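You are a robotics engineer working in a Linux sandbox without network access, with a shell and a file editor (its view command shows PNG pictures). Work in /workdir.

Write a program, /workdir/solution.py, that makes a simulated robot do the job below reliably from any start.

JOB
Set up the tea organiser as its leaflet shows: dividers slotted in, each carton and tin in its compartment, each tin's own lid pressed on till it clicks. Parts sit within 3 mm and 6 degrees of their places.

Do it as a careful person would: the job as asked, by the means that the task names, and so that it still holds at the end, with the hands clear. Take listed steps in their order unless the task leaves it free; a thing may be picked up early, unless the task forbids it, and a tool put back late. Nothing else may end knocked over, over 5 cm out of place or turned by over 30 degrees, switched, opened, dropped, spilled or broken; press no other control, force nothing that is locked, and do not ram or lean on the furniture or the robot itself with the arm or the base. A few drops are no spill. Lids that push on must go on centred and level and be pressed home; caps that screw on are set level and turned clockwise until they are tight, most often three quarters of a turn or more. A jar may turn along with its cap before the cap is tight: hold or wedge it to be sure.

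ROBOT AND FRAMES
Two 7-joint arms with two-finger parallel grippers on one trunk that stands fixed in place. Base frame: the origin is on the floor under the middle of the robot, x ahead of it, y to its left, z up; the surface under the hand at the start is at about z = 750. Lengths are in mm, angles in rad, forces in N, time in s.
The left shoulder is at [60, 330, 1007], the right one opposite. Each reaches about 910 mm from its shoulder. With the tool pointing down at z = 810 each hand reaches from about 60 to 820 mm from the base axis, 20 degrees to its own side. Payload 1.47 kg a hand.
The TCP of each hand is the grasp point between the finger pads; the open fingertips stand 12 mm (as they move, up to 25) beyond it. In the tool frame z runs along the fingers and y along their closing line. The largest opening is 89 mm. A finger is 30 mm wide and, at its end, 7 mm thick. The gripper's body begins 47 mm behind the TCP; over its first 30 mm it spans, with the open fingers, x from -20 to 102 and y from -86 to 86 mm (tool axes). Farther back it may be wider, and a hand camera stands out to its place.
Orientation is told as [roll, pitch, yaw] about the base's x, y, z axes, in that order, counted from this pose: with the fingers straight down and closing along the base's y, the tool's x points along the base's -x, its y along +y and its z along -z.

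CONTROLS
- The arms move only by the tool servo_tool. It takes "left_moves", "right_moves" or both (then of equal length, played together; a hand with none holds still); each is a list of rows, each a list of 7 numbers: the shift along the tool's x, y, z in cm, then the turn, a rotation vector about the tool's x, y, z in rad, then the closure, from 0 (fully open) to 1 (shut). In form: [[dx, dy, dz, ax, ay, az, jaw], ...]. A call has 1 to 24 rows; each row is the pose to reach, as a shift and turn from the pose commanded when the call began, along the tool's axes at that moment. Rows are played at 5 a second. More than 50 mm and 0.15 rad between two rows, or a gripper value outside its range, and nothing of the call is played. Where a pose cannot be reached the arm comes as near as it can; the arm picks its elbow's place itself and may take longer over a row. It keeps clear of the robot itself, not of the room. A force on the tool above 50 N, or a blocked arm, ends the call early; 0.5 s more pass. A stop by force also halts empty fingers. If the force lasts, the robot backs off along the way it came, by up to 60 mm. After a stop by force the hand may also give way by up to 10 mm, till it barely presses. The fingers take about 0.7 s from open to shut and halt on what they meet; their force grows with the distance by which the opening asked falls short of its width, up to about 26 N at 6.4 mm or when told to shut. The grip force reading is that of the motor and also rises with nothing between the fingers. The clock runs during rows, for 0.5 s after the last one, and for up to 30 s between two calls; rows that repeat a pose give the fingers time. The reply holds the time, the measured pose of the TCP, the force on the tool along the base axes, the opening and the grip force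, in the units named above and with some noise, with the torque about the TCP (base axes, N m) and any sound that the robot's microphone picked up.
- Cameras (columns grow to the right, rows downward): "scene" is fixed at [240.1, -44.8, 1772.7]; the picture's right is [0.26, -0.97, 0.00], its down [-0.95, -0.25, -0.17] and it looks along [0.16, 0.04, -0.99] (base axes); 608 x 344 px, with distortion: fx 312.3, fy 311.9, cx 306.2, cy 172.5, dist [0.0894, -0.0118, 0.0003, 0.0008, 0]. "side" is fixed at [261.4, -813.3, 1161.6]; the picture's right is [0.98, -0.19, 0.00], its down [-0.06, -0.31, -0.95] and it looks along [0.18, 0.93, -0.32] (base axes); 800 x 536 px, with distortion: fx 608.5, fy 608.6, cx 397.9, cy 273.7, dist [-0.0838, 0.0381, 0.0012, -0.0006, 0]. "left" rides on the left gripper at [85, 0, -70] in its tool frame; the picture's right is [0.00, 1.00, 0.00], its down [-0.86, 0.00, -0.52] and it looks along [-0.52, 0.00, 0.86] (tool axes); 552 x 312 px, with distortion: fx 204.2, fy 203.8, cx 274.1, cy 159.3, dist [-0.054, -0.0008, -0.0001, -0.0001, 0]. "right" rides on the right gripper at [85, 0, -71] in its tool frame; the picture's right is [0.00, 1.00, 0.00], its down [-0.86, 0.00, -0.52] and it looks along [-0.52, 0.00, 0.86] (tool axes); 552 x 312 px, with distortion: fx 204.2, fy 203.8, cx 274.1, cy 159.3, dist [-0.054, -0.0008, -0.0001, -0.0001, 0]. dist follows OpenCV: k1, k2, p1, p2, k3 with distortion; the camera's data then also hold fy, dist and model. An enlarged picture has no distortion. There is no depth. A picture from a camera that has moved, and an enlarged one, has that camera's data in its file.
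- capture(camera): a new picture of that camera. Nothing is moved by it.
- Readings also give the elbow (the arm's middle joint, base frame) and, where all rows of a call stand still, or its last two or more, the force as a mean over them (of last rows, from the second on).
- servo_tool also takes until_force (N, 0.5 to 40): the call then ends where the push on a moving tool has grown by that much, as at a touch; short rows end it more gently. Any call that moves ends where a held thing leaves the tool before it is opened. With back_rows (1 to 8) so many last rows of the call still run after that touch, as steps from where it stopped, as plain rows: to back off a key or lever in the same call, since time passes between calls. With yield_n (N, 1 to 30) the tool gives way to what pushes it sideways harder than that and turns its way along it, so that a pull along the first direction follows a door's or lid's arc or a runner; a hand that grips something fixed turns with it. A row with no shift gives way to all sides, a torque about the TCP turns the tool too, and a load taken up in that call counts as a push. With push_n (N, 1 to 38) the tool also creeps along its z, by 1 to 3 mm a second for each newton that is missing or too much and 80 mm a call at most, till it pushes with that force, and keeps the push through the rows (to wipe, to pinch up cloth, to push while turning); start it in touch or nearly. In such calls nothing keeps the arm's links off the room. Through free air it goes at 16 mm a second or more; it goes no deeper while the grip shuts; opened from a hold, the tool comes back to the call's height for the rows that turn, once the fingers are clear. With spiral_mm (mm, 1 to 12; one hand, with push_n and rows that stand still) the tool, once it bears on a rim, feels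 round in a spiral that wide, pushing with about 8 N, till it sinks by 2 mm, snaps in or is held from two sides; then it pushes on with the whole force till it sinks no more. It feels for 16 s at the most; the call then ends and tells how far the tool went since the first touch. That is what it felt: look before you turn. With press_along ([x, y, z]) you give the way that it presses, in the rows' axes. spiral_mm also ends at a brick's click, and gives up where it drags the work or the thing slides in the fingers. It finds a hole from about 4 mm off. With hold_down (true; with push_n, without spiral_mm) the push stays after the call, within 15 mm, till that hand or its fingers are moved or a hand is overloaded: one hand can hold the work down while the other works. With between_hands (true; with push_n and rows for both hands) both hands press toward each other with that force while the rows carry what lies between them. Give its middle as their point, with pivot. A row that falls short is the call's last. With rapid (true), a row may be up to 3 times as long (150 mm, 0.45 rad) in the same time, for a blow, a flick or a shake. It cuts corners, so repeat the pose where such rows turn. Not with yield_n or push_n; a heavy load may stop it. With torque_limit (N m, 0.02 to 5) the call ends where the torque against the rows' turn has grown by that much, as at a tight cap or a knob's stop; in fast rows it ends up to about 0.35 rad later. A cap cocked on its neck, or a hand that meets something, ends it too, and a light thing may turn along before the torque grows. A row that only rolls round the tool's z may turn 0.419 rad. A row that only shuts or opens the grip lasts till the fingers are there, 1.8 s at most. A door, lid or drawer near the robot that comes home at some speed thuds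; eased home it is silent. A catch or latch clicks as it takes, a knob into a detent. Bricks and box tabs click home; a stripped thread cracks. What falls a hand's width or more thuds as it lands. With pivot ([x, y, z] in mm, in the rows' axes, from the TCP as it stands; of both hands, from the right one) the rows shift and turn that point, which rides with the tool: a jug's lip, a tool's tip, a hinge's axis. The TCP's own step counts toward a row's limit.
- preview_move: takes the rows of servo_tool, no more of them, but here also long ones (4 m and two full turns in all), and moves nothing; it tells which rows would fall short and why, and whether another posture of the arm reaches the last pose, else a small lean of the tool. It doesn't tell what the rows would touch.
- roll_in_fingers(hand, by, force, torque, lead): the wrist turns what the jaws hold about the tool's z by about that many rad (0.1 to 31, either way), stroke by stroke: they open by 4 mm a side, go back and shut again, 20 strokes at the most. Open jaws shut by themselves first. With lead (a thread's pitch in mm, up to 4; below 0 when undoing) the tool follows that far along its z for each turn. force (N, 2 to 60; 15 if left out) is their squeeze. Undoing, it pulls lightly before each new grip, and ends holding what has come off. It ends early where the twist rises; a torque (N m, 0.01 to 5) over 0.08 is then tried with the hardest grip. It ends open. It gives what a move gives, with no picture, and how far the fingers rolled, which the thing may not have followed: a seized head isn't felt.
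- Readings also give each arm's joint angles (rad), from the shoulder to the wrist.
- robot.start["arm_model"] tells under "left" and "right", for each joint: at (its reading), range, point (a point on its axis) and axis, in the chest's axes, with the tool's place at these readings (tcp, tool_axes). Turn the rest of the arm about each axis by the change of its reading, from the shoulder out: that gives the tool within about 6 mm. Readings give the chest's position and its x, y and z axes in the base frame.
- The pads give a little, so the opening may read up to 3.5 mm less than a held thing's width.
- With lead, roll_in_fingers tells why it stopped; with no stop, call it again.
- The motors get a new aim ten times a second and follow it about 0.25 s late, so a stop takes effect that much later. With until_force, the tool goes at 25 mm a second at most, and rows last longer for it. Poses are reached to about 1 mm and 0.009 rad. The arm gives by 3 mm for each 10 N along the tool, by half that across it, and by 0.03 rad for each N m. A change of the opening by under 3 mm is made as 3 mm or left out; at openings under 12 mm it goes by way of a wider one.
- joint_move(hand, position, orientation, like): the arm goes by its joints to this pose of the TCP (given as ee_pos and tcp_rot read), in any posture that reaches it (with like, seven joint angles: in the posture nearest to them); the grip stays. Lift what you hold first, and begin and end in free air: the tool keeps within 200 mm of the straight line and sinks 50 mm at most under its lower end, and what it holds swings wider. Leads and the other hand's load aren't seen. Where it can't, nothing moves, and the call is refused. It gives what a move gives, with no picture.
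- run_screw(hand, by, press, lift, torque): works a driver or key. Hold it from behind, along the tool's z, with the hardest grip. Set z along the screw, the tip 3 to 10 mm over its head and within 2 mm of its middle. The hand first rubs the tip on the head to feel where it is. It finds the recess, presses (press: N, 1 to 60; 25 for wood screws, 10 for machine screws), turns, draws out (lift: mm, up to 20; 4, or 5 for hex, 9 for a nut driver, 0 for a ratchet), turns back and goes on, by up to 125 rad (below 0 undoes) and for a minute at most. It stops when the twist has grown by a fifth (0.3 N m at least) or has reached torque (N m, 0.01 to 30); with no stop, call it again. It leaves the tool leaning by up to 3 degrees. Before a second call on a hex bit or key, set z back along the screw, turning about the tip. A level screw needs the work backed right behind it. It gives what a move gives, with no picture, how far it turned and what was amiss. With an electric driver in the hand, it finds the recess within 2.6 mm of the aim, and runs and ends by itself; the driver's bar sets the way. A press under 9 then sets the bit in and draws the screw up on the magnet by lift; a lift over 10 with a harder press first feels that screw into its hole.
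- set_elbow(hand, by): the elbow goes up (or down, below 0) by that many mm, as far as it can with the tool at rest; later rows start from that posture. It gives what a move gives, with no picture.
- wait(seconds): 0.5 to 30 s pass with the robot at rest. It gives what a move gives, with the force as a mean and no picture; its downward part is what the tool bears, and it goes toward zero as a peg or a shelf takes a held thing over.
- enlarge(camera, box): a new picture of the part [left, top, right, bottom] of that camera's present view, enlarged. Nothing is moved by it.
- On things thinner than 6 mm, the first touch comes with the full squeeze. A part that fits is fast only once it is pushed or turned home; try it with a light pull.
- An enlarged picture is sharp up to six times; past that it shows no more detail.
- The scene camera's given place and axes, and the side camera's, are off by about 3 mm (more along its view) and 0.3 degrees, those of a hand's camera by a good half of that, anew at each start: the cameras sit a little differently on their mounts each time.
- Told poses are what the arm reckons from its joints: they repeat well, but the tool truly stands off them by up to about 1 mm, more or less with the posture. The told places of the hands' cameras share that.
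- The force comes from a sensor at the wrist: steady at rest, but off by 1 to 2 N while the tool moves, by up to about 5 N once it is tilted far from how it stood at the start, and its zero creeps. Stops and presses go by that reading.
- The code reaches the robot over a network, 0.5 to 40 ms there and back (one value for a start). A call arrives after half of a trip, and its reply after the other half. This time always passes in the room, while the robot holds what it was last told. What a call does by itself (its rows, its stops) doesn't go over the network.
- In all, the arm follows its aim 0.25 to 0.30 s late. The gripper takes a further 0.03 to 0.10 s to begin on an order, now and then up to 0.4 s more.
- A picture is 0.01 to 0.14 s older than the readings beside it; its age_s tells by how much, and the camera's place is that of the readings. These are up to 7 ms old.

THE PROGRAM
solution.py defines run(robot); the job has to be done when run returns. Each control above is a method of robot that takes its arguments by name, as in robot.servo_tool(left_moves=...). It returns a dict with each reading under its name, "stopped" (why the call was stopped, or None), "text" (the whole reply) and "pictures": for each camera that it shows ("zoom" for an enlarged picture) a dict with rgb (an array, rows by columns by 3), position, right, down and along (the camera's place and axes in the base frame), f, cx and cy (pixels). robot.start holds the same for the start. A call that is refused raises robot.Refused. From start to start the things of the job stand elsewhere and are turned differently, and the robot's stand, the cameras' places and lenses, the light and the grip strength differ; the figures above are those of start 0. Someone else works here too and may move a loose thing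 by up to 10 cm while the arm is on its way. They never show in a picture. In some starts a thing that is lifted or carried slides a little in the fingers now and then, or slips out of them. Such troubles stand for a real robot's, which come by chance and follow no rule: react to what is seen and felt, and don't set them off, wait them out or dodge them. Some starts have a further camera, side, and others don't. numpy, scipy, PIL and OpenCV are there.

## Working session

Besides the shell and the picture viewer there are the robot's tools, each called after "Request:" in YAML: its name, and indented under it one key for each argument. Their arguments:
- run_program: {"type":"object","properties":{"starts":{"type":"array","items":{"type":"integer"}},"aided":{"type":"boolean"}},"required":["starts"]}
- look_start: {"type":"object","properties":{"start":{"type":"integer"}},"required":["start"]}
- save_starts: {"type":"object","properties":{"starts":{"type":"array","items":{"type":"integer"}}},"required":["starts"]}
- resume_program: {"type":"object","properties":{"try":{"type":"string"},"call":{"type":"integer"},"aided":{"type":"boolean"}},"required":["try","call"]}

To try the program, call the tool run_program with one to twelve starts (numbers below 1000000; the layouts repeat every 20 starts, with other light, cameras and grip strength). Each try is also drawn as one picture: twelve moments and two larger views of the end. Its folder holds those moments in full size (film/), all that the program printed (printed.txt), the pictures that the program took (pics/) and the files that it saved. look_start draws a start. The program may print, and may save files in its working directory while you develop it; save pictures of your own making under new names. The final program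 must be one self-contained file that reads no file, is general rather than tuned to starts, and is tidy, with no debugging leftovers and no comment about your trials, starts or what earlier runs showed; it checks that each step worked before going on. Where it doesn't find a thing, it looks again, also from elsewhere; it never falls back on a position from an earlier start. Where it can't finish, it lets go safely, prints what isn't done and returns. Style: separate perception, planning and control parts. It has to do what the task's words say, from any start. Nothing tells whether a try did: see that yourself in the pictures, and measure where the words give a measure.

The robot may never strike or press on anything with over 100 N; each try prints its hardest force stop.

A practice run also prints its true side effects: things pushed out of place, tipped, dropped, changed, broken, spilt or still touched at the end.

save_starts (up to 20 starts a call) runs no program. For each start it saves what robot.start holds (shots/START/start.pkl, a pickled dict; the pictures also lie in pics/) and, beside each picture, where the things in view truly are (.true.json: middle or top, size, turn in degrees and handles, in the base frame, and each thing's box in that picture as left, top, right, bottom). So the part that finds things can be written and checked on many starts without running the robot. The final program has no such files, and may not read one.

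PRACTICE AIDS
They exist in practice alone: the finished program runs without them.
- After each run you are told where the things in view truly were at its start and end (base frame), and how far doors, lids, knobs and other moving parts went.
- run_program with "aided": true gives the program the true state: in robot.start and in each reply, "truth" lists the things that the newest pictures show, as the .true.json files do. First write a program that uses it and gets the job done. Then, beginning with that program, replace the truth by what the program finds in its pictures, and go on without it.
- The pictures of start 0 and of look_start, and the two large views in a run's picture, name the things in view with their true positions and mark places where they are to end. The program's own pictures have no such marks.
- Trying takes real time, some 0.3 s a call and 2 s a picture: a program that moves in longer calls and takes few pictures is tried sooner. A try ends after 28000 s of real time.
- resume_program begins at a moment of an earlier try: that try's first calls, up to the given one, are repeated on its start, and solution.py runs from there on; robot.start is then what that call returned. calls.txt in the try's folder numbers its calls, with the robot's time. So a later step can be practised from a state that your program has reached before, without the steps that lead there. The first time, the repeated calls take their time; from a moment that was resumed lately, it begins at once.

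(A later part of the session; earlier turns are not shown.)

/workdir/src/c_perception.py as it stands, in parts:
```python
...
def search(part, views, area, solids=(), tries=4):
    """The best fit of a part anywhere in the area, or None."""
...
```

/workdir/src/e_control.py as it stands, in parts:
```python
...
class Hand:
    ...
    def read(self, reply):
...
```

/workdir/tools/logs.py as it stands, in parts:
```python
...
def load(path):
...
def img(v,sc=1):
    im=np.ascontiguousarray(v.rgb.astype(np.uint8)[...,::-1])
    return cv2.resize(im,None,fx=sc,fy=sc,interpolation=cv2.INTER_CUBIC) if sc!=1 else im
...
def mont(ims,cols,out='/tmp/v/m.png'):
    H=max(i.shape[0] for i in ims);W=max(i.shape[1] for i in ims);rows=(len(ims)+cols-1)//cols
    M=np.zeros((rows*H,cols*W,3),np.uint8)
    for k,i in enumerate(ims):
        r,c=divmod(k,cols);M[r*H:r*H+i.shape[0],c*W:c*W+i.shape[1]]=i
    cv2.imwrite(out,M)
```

```bash
cd /workdir && for s in 3 4 5 6 7; do echo == $s; grep LOAD runs/018_start$s/trace.txt | python3 -c "
import sys,re,numpy as np
for l in sys.stdin:
    v=[np.array(x.split(),float) for x in re.findall(r'\[([^\]]*)\]',l)]
    t=l.split('tilt')[-1].split() if 'tilt' in l else ['0','0']
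    if abs(v[0]).max()>1.3 or (len(v)>1 and abs(v[1]).max()>1.6) or float(t[0])>1: print(re.sub(' +',' ',l.strip()))
"; done; awk '$1>=53 && $1<=72' runs/018_start4/trace.txt | grep -v "seat_pose\|measure_load\|sight" | cut -c1-140
```

```text
== 3
== 4
60 t0 LOAD long divider change [13.5 -0. -0. -0. 0. -0. ] err [-1. 13. -0.2] tilt 0 0.0
76 t0 LOAD long divider change [ 2.9 0. 0. -0. -0. -0. ] err [-0.3 15.9 0.3] tilt 0 0.2
81 t0 LOAD long divider change [-1.7 -0. -0. -0. 0. -0. ] err [-0.9 13.5 0.9] tilt 1 0.2
89 t0 LOAD long divider change [ 2.1 0. 0. -0. -0. 0. ] err [-0.3 16.3 -0.2] tilt 0 0.5
94 t0 LOAD long divider change [-2.1 -0.1 -0. -0. 0. 0. ] err [-1.1 14.7 -0.6] tilt 0 0.5
110 t0 LOAD long divider change [ 1.3 0.1 0. -0. -0. -0. ] err [-1. 15.2 0.4] tilt 1 0.4
114 t0 LOAD long divider change [-1.8 -0.1 -0. -0. 0. 0.1] err [-0.3 13.5 0.3] tilt 1 0.4
126 t0 LOAD long divider change [ 1.4 0.1 0. -0. -0. -0. ] err [-1.3 14.8 0.3] tilt 0 0.5
131 t0 LOAD long divider change [-2.3 -0.1 -0. -0. 0. 0. ] err [-1. 12.6 -0.3] tilt 0 0.5
139 t0 LOAD long divider change [ 2.4 0.1 -0. -0. -0. -0. ] err [-1.4 15.3 0.5] tilt 0 0.3
144 t0 LOAD long divider change [-2. -0.1 -0. -0. 0. 0. ] err [-0.8 12.7 -0.4] tilt 0 0.3
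== 5
== 6
80 t0 LOAD left short divider change [ 0.3 0.2 0. -0. -0. 0. ] err [ 0.6 -1.7 0.5] tilt 1 0.3
112 t0 LOAD left short divider change [-0.2 0.1 0. -0. -0. 0. ] err [ 0.2 -1.7 0.4] tilt 0 0.1
132 t0 LOAD left short divider change [-0.1 0.1 0. -0. -0. 0. ] err [ 0.1 -1.8 -0.1] tilt 0 0.4
== 7
53 t110    s r 23  [504.3, -61.2, 925.7] [0.004, 0.001, 1.572] w 4.8 F [0.1, -0.2, -0.4] [0.03, 0.01, 0.0] q [-1.6 -0.4  2.   1.8]   
55 t0 locate_held -> fit(503.8 -50.5 882.7|89.72 t0.06) s0.70 n76
55 t0    LOAD long divider change [-0.5 -0.2 -0.  -0.  -0.  -0. ] err [-0.2 -0.5 -0.3] tilt 0 0.1
56 t0    misfit [ 0.13  1.02  0.   -0.01 -0.98 -4.45]
57 t112    s r 3  [502.9, -61.7, 926.1] [0.004, 0.001, 1.572] w 4.8 F [0.0, 0.1, -0.2] [-0.01, 0.01, 0.01] q [-1.6 -0.4  2.   1.8]   
57 t112    misfit [-0.37 -0.38 -0.   -0.01 -0.98 -4.45]
58 t116    s r 6 {'until_force': 4.0} [502.5, -62.2, 837.8] [0.004, 0.0, 1.572] w 4.8 F [0.2, 0.1, -0.2] [0.0, 0.02, 0.0] q [-1.7 -0.5  2.2 
60 t0 locate_held -> fit(502.0 -38.0 794.8|89.68 t0.00) s0.80 n69
60 t0    LOAD long divider change [13.5 -0.  -0.  -0.   0.  -0. ] err [-1.  13.  -0.2] tilt 0 0.0
61 t0    misfit [12.77 -0.79 -0.2  -0.02  0.02 -5.08]
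62 t117    s r 3  [504.1, -74.3, 838.1] [0.003, 0.002, 1.579] w 4.8 F [0.2, -0.1, -0.3] [0.03, 0.03, 0.0] q [-1.7 -0.5  2.2  1.7]   
63 t0    misfit [ 0.68  0.7   0.1  -1.02 -2.01  2.82]
64 t119    s r 3  [503.2, -75.1, 838.7] [0.002, 0.0, 1.581] w 4.8 F [0.1, -0.1, -0.3] [0.02, 0.02, 0.01] q [-1.7 -0.5  2.2  1.7]   
65 t0    misfit [-0.25 -0.09  0.7  -2.02 -0.01  3.12]
66 t120    s r 3  [503.8, -74.3, 838.6] [0.0, 0.0, 1.573] w 4.8 F [0.5, -0.2, -0.4] [0.04, 0.08, 0.01] q [-1.7 -0.5  2.2  1.7]   
67 t0    misfit [ 0.46  0.39  0.6  -4.02  0.01 -5.2 ]
68 t122    s r 3  [503.4, -75.3, 837.8] [0.005, -0.003, 1.577] w 4.8 F [0.2, -0.1, -0.3] [0.03, 0.02, 0.0] q [-1.7 -0.5  2.2  1.7]   
69 t0    misfit [-0.4   0.05 -0.2   0.98  3.    0.01]
70 t123    s r 3  [503.1, -75.1, 837.7] [0.005, -0.003, 1.577] w 4.8 F [0.2, -0.1, -0.4] [0.02, 0.03, 0.01] q [-1.7 -0.5  2.2  1.7]   
71 t0    misfit [-0.18 -0.14 -0.3   0.98  3.    0.26]
72 t125    s r 24 {'until_force': 4.0} [503.3, -74.9, 835.1] [0.005, -0.003, 1.577] w 4.8 F [0.4, 0.1, 0.4] [-0.01, 0.05, 0.01] q [-1.7 -0.5
72 t125 put right long dividerNone SETBACK it does not go in
```

```bash
cd /workdir && cat > /tmp/t3.py <<'E'
import sys;sys.path.insert(0,'/workdir/tools')
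from logs import *
V,T=load('runs/018_start4/log.pkl')
S=[v for v in V if v.call in (54,55,60)]
V,T=load('runs/018_start6/log.pkl')
S+=[v for v in V if v.call in (79,80,81)]
mont([img(v) for v in S],2)
E
python3 /tmp/t3.py;  awk '$1>=74 && $1<=89' runs/018_start6/trace.txt | grep -v "seat_pose\|measure_load\|sight" | cut -c1-140
```

```text
74 t144    s l 3  [329.1, 8.7, 824.9] [-0.003, 0.0, 1.815] w 14.8 F [-0.1, -0.2, 0.1] [0.03, 0.0, -0.01] q [-1.  -0.2  1.9 -0.7]   
74 t144    misfit [ 0.39 -0.1   0.   -3.    0.    0.69]
75 t145    s l 1 {'until_force': 4.0} [329.5, 8.8, 797.0] [-0.005, -0.002, 1.815] w 14.8 F [0.3, -0.3, 0.1] [0.04, 0.06, 0.0] q [-1.2 -0.3  
76 t146    s l 2  [329.5, 8.8, 796.9] [-0.005, -0.002, 1.815] w 4.8 F [0.2, -0.5, 0.3] [0.09, 0.04, 0.0] q [-1.2 -0.3  2.1 -0.8]   
76 t146 take left left short dividerNone -> None
77 t152    s l 24  [435.3, -0.2, 925.7] [-0.002, -0.003, 2.667] w 4.8 F [0.2, -0.1, -0.3] [0.01, 0.05, 0.0] q [-1.3 -0.4  1.9 -0.1]   
78 t154    s l 9  [495.4, -6.1, 925.4] [-0.007, 0.002, 3.136] w 4.8 F [0.3, -0.5, 0.0] [0.07, 0.07, 0.0] q [-1.5 -0.6  2.   0.3]   
80 t0 locate_held -> fit(517.7 -6.6 882.5|179.68 t0.26) s1.00 n39
80 t0    LOAD left short divider change [ 0.3  0.2  0.  -0.  -0.   0. ] err [ 0.6 -1.7  0.5] tilt 1 0.3
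81 t0    misfit [ 2.05  0.56  0.   -2.   -3.96  3.1 ]
82 t156    s l 3  [497.8, -6.6, 925.7] [-0.007, 0.002, 3.136] w 4.8 F [0.2, -0.1, -0.1] [0.02, 0.05, 0.0] q [-1.5 -0.6  2.   0.3]   
82 t156    misfit [-0.35  0.08 -0.   -2.   -3.96  3.1 ]
83 t160    s l 6 {'until_force': 4.0} [497.4, -6.6, 838.2] [-0.007, 0.002, 3.136] w 4.8 F [0.4, -0.2, -0.1] [0.04, 0.07, 0.0] q [-1.6 -0.7  
85 t0 locate_held -> fit(519.7 -7.2 795.3|179.71 t0.25) s1.00 n39
85 t0    LOAD left short divider change [-0.   0.1  0.  -0.  -0.   0. ] err [-0.4 -1.2  0.3] tilt 1 0.3
86 t0    misfit [-0.38  0.39  0.2  -2.   -3.94  3.79]
87 t161    s l 3  [497.2, -6.6, 837.8] [-0.007, 0.002, 3.136] w 4.8 F [0.1, -0.2, -0.2] [0.03, 0.05, 0.01] q [-1.6 -0.7  2.1  0.2]   
88 t0    misfit [-0.03  0.22 -0.2  -2.   -3.94  3.53]
89 t164    s l 24 {'until_force': 4.0} [497.6, -7.2, 832.5] [-0.005, 0.0, 3.136] w 4.8 F [0.2, -0.4, -0.3] [0.06, 0.05, 0.0] q [-1.6 -0.7  2
89 t164 put left left short dividerNone SETBACK it does not go in
```

View /tmp/v/m.png

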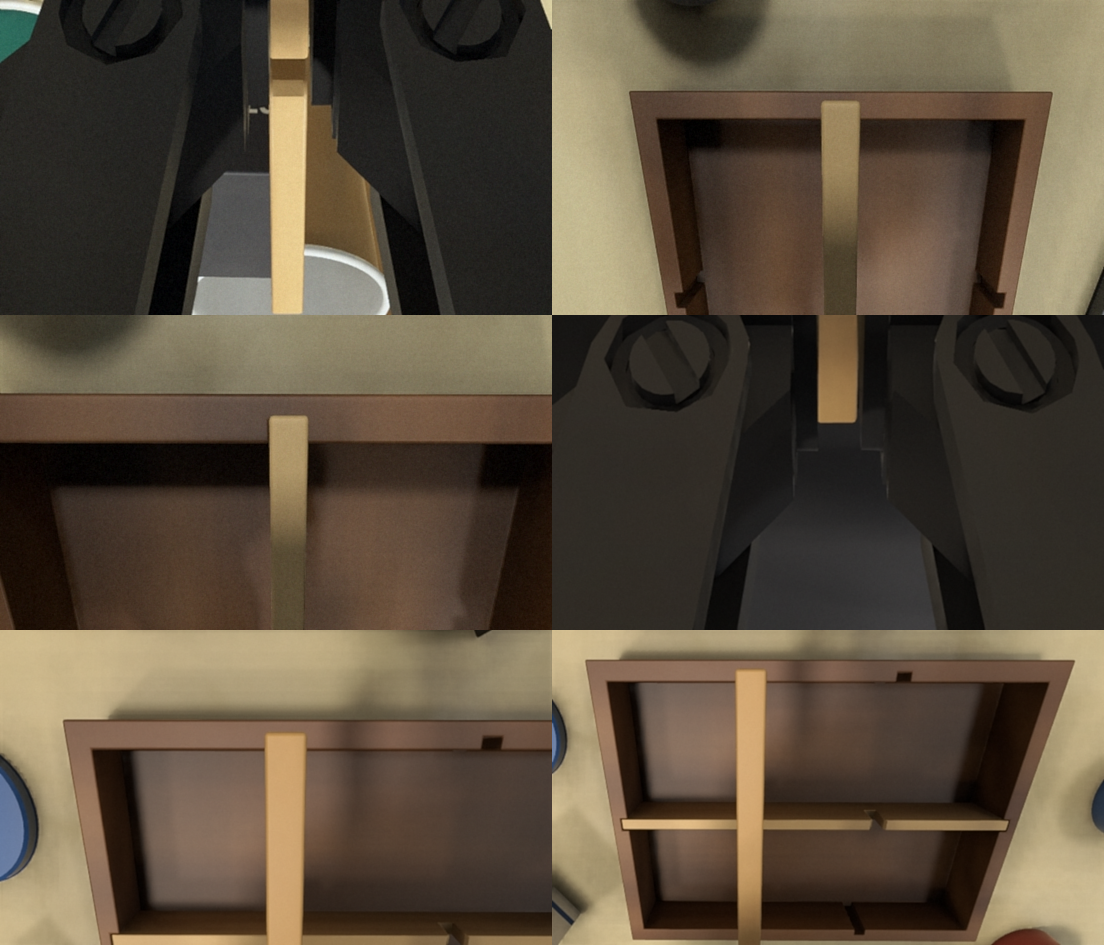

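```bash
cd /workdir && cat > tools/divs.py <<'E'
import sys,re
for d in sys.argv[1:]:
    L=open(d+'/trace.txt').read().split('\n');out=[]
    for i,l in enumerate(L):
        if re.search(r' put \w+ .*divider',l):
            j=max(k for k in range(i) if 'misfit' in L[k])
            o=[x for x in L[:j] if 'sight organiser' in x][-1];ld=[x for x in L[:j] if 'LOAD' in x][-1];lh=[x for x in L[:j] if 'locate_held' in x][-1]
            mv=[x for x in L[j:i] if 'until_force' in x]
            print(d[-8:],l.split()[0],l.split()[3][0],' '.join(l.split()[4:6]),'FAIL' if 'SETBACK' in l else 'ok  ',re.sub(' +',' ',L[j].split('misfit')[1]),re.search(r'-> fit\((.*?)\)',o).group(1),lh[-9:],'|',*[re.search(r'\} (\[.*?\] \[.*?\])',x).group(1) for x in mv[-1:]])
E
python3 tools/divs.py runs/018_start{3,5,6,7} runs/017* runs/016*
```

```text
8_start3 71 r long divider(450.0 ok    [-0.02 0.14 0.1 -1. 0. 2.57] 450.0 6.9 750.0|-89.45 t0.03 s1.00 n60 | [450.6, -2.7, 799.4] [-0.002, 0.0, 1.585]
8_start3 96 l left short ok    [-0. -0.17 -0.19 -3. 2.04 2.71] 451.0 5.5 750.0|-89.37 t0.05 s1.00 n38 | [428.6, 38.2, 798.7] [-0.007, -0.002, -3.128]
8_start3 127 r right short ok    [-0.08 0.01 0.1 -4.01 2.99 -3.06] 451.2 7.5 749.6|-89.39 t0.13 s0.97 n40 | [430.0, -24.9, 798.8] [-0.002, -0.004, -3.133]
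8_start5 70 r long divider(437.3 ok    [ 0.14 0.02 0.3 2. 2. -2.02] 437.3 8.0 749.5|-83.12 t0.10 s1.00 n48 | [439.2, -0.8, 799.3] [0.002, 0.0, 1.688]
8_start5 99 r left short FAIL  [-0.09 0.3 0.1 -2. -3.97 -0.45] 438.2 8.6 750.0|-83.19 t0.11 s0.97 n35 | [413.2, 39.4, 832.6] [-0.002, -0.001, -3.027]
8_start5 121 r left short FAIL  [-0.28 0.31 0.31 -1.99 -0.93 3.33] 438.5 9.5 750.0|-83.42 t0.13 s1.00 n35 | [413.8, 40.2, 833.3] [-0.002, -0.003, -3.027]
8_start5 139 r left short ok    [ 0.27 0.28 -0.18 -0.01 1.1 -2.82] 438.7 9.6 749.9|-83.46 t0.14 s1.00 n35 | [412.9, 40.3, 798.9] [0.0, -0.005, -3.034]
8_start5 168 r right short ok    [-0.04 -0.16 -0.19 2. 1.03 0.88] 438.7 10.0 750.1|-83.58 t0.10 s1.00 n37 | [420.8, -23.8, 798.7] [0.004, 0.0, -3.03]
8_start6 67 r long divider(518.0 ok    [-0.25 0.04 -0.1 1. -0. -1.98] 517.5 -39.1 749.8|-90.40 t0.03 s1.00 n53 | [518.4, -49.5, 798.9] [0.0, -0.002, 1.566]
8_start6 89 l left short FAIL  [-0.03 0.22 -0.2 -2. -3.94 3.53] 519.0 -40.1 750.3|-90.49 t0.06 s1.00 n39 | [497.6, -7.2, 832.5] [-0.005, 0.0, 3.136]
8_start6 104 l left short FAIL  [ 0.03 0.1 0.11 0. -1.92 1.4 ] 519.8 -39.9 750.3|-90.71 t0.03 s1.00 n39 | [498.5, -6.7, 833.3] [-0.005, 0.0, 3.131]
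8_start6 124 l left short FAIL  [ 0.21 -0.15 0.12 -1.01 0.09 -2. ] 520.9 -39.6 749.9|-90.87 t0.07 s1.00 n39 | [498.9, -6.0, 832.2] [-0.004, 0.0, 3.124]
8_start6 142 l left short ok    [-0.11 -0.17 0.82 2.01 5.11 2.64] 521.5 -39.1 750.2|-91.13 t0.05 s1.00 n39 | [500.4, -5.6, 799.1] [-0.002, -0.008, 3.124]
8_start6 166 r right short ok    [-0.15 0.19 -0.4 4. 0.97 -0.26] 521.2 -38.2 749.8|-91.14 t0.08 s1.00 n37 | [498.6, -69.6, 799.3] [0.002, -0.001, 3.127]
8_start7 69 l long divider(535.4 ok    [-0.2 0.23 -0.4 -2. -5. -0.85] 535.4 -35.8 749.6|-98.59 t0.02 s1.00 n53 | [537.0, -25.7, 799.1] [-0.003, -0.002, -1.719]
8_start7 94 l left short ok    [ 0.24 0.07 0.09 0.01 -1.02 -2. ] 534.9 -36.4 749.7|-98.66 t0.13 s1.00 n36 | [518.3, -0.5, 798.9] [0.005, 0.005, 2.99]
8_start7 121 l right short ok    [ 0.2 -0.26 0.09 -1. -2.04 1.82] 535.4 -36.3 749.7|-98.60 t0.11 s1.00 n36 | [509.5, -64.7, 799.3] [0.005, -0.002, 2.995]Traceback (most recent call last):
  File "/workdir/tools/divs.py", line 7, in <module>
    o=[x for x in L[:j] if 'sight organiser' in x][-1];ld=[x for x in L[:j] if 'LOAD' in x][-1];lh=[x for x in L[:j] if 'locate_held' in x][-1]
                                                          ~~~~~~~~~~~~~~~~~~~~~~~~~~~~~~~~~^^^^
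IndexError: list index out of range
```

```bash
cd /workdir && wc -l src/*.py tools/*.py && cat src/a_geometry.py src/b_models.py
```

```text
  139 src/a_geometry.py
  159 src/b_models.py
  523 src/c_perception.py
  142 src/d_planning.py
  146 src/e_control.py
  303 src/f_job.py
    7 tools/build.py
    8 tools/data.py
    9 tools/divs.py
    5 tools/ed.py
   74 tools/explib.py
    7 tools/joints.py
   27 tools/logs.py
   12 tools/mont.py
   21 tools/t_plan.py
   27 tools/t_search.py
   39 tools/t_survey.py
   49 tools/x_collect.py
   74 tools/x_debug.py
   24 tools/x_motion.py
 1795 total
"""Sets up the tea organiser as its leaflet shows.

Order of work: long divider, short dividers, cartons, tins, lids.  Lengths are in mm, angles in
rad, forces in N.  The file has these parts: geometry, models, perception, planning, control, job.
"""
from dataclasses import dataclass
from functools import cached_property

import cv2
import numpy as np
from scipy import ndimage
from scipy.spatial.transform import Rotation

# ======================================================================================
# Geometry
# ======================================================================================

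UP = np.array([0.0, 0.0, 1.0])


def turn(rotvec):
    return Rotation.from_rotvec(rotvec).as_matrix()


def wrap(angle, period=2 * np.pi):
    return (angle + period / 2) % period - period / 2


class Pose:
    """A rigid frame: origin p and axes R (as columns)."""

    def __init__(self, p=(0, 0, 0), R=np.eye(3)):
        self.p, self.R = np.array(p, float), np.array(R, float)

    @staticmethod
    def level(x, y, z, yaw=0.0):
        return Pose((x, y, z), turn(UP * yaw))

    def __matmul__(self, other):
        if isinstance(other, Pose):
            return Pose(self.p + self.R @ other.p, self.R @ other.R)
        return np.asarray(other, float) @ self.R.T + self.p

    def inverse(self):
        return Pose(-self.R.T @ self.p, self.R.T)

    def shifted(self, by):
        return Pose(self.p + by, self.R)

    def at_height(self, z):
        return Pose((*self.p[:2], z), self.R)

    def levelled(self, z):
        return Pose.level(*self.p[:2], z, self.yaw)

    def nudged(self, twist):
        """Shifted and turned along its own axes."""
        return self @ Pose(twist[:3], turn(twist[3:]))

    def twist_to(self, other):
        step = self.inverse() @ other
        return np.r_[step.p, Rotation.from_matrix(step.R).as_rotvec()]

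    @property
    def yaw(self):
        return np.arctan2(-self.R[0, 1], self.R[1, 1])

    @property
    def tilt(self):
        return np.arccos(min(1.0, abs(self.R[2, 2])))


class Solid:
    """A convex body, the meet of the half spaces normal . x < offset."""

    def __init__(self, normals, offsets):
        self.normals, self.offsets = np.array(normals, float), np.array(offsets, float)

    @staticmethod
    def box(low, high):
        return Solid(np.vstack([np.eye(3), -np.eye(3)]), np.r_[high, np.negative(low)])

    @staticmethod
    def cylinder(radius, bottom, top):
        return Solid(np.vstack([circle(1, 0, 32), UP, -UP]), np.r_[[radius] * 32, top, -bottom])

    def placed(self, pose, margin=0.0):
        normals = self.normals @ pose.R.T
        return Solid(normals, self.offsets + normals @ pose.p + margin)

    def distance(self, points):
        return (points @ self.normals.T - self.offsets).max(axis=-1)

    def hides(self, eye, points):
        """Whether the sight lines from the eye to the points pass through the body."""
        start = self.normals @ eye - self.offsets
        rate = points @ self.normals.T - self.offsets - start
        crossing = -start / np.where(rate == 0, 1e-9, rate)
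        enter = np.where(rate < 0, crossing, 0).max(axis=-1)
        leave = np.where(rate >= 0, crossing, 1).min(axis=-1)
        return enter < leave


def circle(radius, z, count):
    angles = np.arange(count) * 2 * np.pi / count
    return np.c_[radius * np.cos(angles), radius * np.sin(angles), np.full(count, z)]


def line_edge(a, b, spacing=5.0):
    """Samples of a straight edge, as rows of point and tangent, keeping off its two ends."""
    a, b = np.array(a, float), np.array(b, float)
    length = np.linalg.norm(b - a)
    count = max(1, int(length / spacing))
    points = a + np.outer((np.arange(count) + 0.5) / count, b - a)
    return np.c_[points, np.tile((b - a) / length, (count, 1))]


def loop_edge(corners, spacing=5.0):
    pairs = zip(corners, np.roll(corners, -1, axis=0))
    return np.vstack([line_edge(a, b, spacing) for a, b in pairs])


def rectangle(half_x, half_y, z):
    return np.array([(half_x, half_y, z), (-half_x, half_y, z),
                     (-half_x, -half_y, z), (half_x, -half_y, z)], float)


def circle_edge(radius, z, count=48):
    return np.c_[circle(radius, z, count), np.cross(UP, circle(1, 0, count))]


def box_edges(half_x, half_y, height, spacing=5.0):
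    foot, top = rectangle(half_x, half_y, 0), rectangle(half_x, half_y, height)
    uprights = [line_edge(a, b, spacing) for a, b in zip(foot, top)]
    return np.vstack([loop_edge(foot, spacing), loop_edge(top, spacing), *uprights])


def grid(*axes):
    return np.stack(np.meshgrid(*axes, indexing='ij'), axis=-1)
from a_geometry import *
# ======================================================================================
# Models: the kit, the leaflet's plan and the hand
# ======================================================================================

TABLE = 750.0
FLOOR, RIM = 6.0, 42.0        # heights of the organiser's floor and rim
PITCH = 65.0                  # from one compartment to the next
STAND_FLOOR, STAND_PITCH = 4.0, 35.0
LID_SEAT = 59.5               # height of a closed lid's lower edge on its tin
LABEL_SPAN = 1.15             # a tin's label reaches so far to either side of the tin's front


@dataclass(eq=False)
class Shape:
    """A part's form.  Its origin is the middle of its underside, z is up, -y is its front."""
    kind: str
    size: tuple
    solids: list
    edges: np.ndarray
    symmetry: float           # the least turn that leaves the form as it was; 0 if it is round
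    barrel: tuple = None      # radius, bottom and top of a round wall

    def outline(self, eye):
        """The edges that a picture taken from the eye (in the part's frame) can show."""
        if self.barrel is None:
            return self.edges
        radius, bottom, top = self.barrel
        spread = np.arccos(radius / max(np.hypot(*eye[:2]), radius))
        sides = []
        for angle in np.arctan2(eye[1], eye[0]) + np.array([-spread, spread]):
            x, y = radius * np.cos(angle), radius * np.sin(angle)
            sides.append(line_edge((x, y, bottom), (x, y, top), 3.0))
        return np.vstack([self.edges, *sides])

    @cached_property
    def crown(self):
        """Points all over the part's top."""
        spans = (np.linspace(-size / 2, size / 2, int(size / 4) + 2) for size in self.size[:2])
        spots = grid(*spans, [0.0]).reshape(-1, 3)
        tops = [(solid, spots + UP * solid.offsets[solid.normals[:, 2].argmax()]) for solid in self.solids]
        return np.vstack([self.edges[:, :3], *(top[solid.distance(top) < 0.1] for solid, top in tops)])

    def corners(self, margin=0.0):
        length, width, height = self.size
        return np.vstack([rectangle(length / 2 + margin, width / 2 + margin, z) for z in (0, height)])


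def organiser_shape():
    outer, inner, half_groove, depth = np.array([103, 70.5]), np.array([95, 62.5]), 3.1, 3.7
    solids = [Solid.box((*-outer, 0), (*outer, FLOOR))]
    edges = [box_edges(*outer, RIM)]
    for quarter in range(4):
        wall = Pose.level(0, 0, 0, quarter * np.pi / 2)
        face, half = np.roll(inner, quarter)
        solids.append(Solid.box((face, -half - 8, 0), (face + 8, half + 8, RIM)).placed(wall))
        grooves = [-PITCH / 2, PITCH / 2] if quarter % 2 else [0.0]
        stops = [-half, *(g + side * half_groove for g in grooves for side in (-1, 1)), half]
        lines = [((face, a, RIM), (face, b, RIM)) for a, b in zip(stops[::2], stops[1::2])]
        for y in stops[1:-1]:
            lines += [((face, y, RIM), (face + depth, y, RIM)), ((face, y, 18), (face, y, RIM))]
        edges += [line_edge(wall @ a, wall @ b) for a, b in lines]
    return Shape('organiser', (*2 * outer, RIM), solids, np.vstack(edges), np.pi)


def block_shape(kind, length, width, height):
    solid = Solid.box((-length / 2, -width / 2, 0), (length / 2, width / 2, height))
    edges = box_edges(length / 2, width / 2, height, 4.0)
    return Shape(kind, (length, width, height), [solid], edges, np.pi / (2 if length == width else 1))


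def squeezed(shape, direction, width):
    """A carton as it is between fingers that close along the direction."""
    size = list(shape.size)
    size[int(np.argmax(np.abs(direction)))] = width
    return block_shape(shape.kind, *size)


def divider_shape(length):
    shape = block_shape('divider', length, 5.0, 36.0)
    ends = [line_edge((x, -1.8, 36), (x, 1.8, 36), 0.7) for x in (-length / 2, length / 2)]
    shape.edges = np.vstack([shape.edges, *ends])
    return shape


def tin_shape():
    solids = [Solid.cylinder(26.0, 0, 58.5), Solid.cylinder(24.8, 58.5, 65.0)]
    rings = ((26.0, 0), (26.0, 58.5), (24.85, 64.9), (23.9, 66.0), (22.3, 66.0))
    edges = np.vstack([circle_edge(*ring) for ring in rings])
    return Shape('tin', (52.0, 52.0, 66.0), solids, edges, 0.0, (26.0, 0, 58.5))


def lid_shape():
    edges = np.vstack([circle_edge(*ring) for ring in ((27.0, 0.3), (26.25, 9.4), (24.9, 11.2))])
    return Shape('lid', (55.0, 55.0, 11.0), [Solid.cylinder(26.2, 0, 9.6)], edges, 0.0)


@dataclass(eq=False)
class Part:
    name: str
    shape: Shape
    colour: str
    home: 'Part' = None       # the part that the leaflet puts it in or on
    place: Pose = None        # where, in that part's frame
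    holder: 'Part' = None     # the part that it now rests in or on; None for the table or a hand
    pose: Pose = None         # where it was last seen, in the base frame

    @property
    def kind(self):
        return self.shape.kind

    def solids(self, margin=0.0):
        return [solid.placed(self.pose, margin) for solid in self.shape.solids]


def leaflet_steps(organiser):
    """The leaflet's steps, each a list of parts.  The tins' row is the one by the name plate."""
    def cell(column, row, yaw=0.0):
        return Pose.level(column * PITCH, row * PITCH / 2, FLOOR, yaw)

    long = [Part('long divider', divider_shape(196.0), 'pine', organiser, cell(0, 0))]
    short = [Part(f'{name} short divider', divider_shape(131.0), 'pine', organiser, cell(column, 0, np.pi / 2))
             for name, column in (('left', -0.5), ('right', 0.5))]
    cartons = [Part(f'{name} carton', block_shape('carton', 52.0, 52.0, height), colour, organiser, cell(column, 1))
               for name, colour, height, column in (('sweetener', 'yellow', 68.0, 1), ('sugar', 'white', 88.0, -1),
                                                    ('stirrer', 'black', 112.0, 0))]
    tins = [Part(f'{colour} tin', tin_shape(), colour, organiser, cell(column, -1))
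            for colour, column in (('green', 0), ('red', -1), ('blue', 1))]
    lids = [Part(f'{tin.colour} lid', lid_shape(), tin.colour, tin, Pose(UP * LID_SEAT)) for tin in tins]
    return [long, short, cartons, tins, lids]


FULL_OPENING = 89.0
POINTING_DOWN = np.diag([-1.0, 1.0, -1.0])


def tool_pose(x, y, z, yaw):
    """The tool pointing down.  At yaw 0 its camera is on the robot's side."""
    return Pose((x, y, z), turn(UP * yaw) @ POINTING_DOWN)


def fingertip(opening):
    """How far the fingertips stand beyond the TCP: the fingers swing on 55 mm links."""
    return np.sqrt(55.0 ** 2 - (opening / 2 - 9.0) ** 2) - 29.5


def hand_boxes(opening, camera=True, fingers=True):
    """The hand's bulk as boxes (low and high corner) in the tool frame."""
    pad, tip = opening / 2, fingertip(opening)
    boxes = [((-21, -52, -83), (28, 52, -47)), ((-56, -52, -200), (38, 52, -82))]
    if camera:
        boxes += [((73, -16, -100), (111, 16, -65)), ((38, -8, -135), (75, 8, -85))]
    finger = [((-15.7, pad, tip - 40), (15.7, pad + 7, tip)),
              ((-8, pad, tip - 40), (8, pad + 13.5, tip - 9.5)),
              ((-14, pad - 4, -50), (14, pad + 17.5, tip - 39))]
    finger += [((-8, 0, -82), (8, pad + 25.5 + 8 * k, tip - 44 - 7.5 * k)) for k in range(4)]
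    for (x0, y0, z0), (x1, y1, z1) in finger * fingers:
        boxes += [((x0, y0, z0), (x1, y1, z1)), ((x0, -y1, z0), (x1, -y0, z1))]
    return np.array(boxes, float)
```

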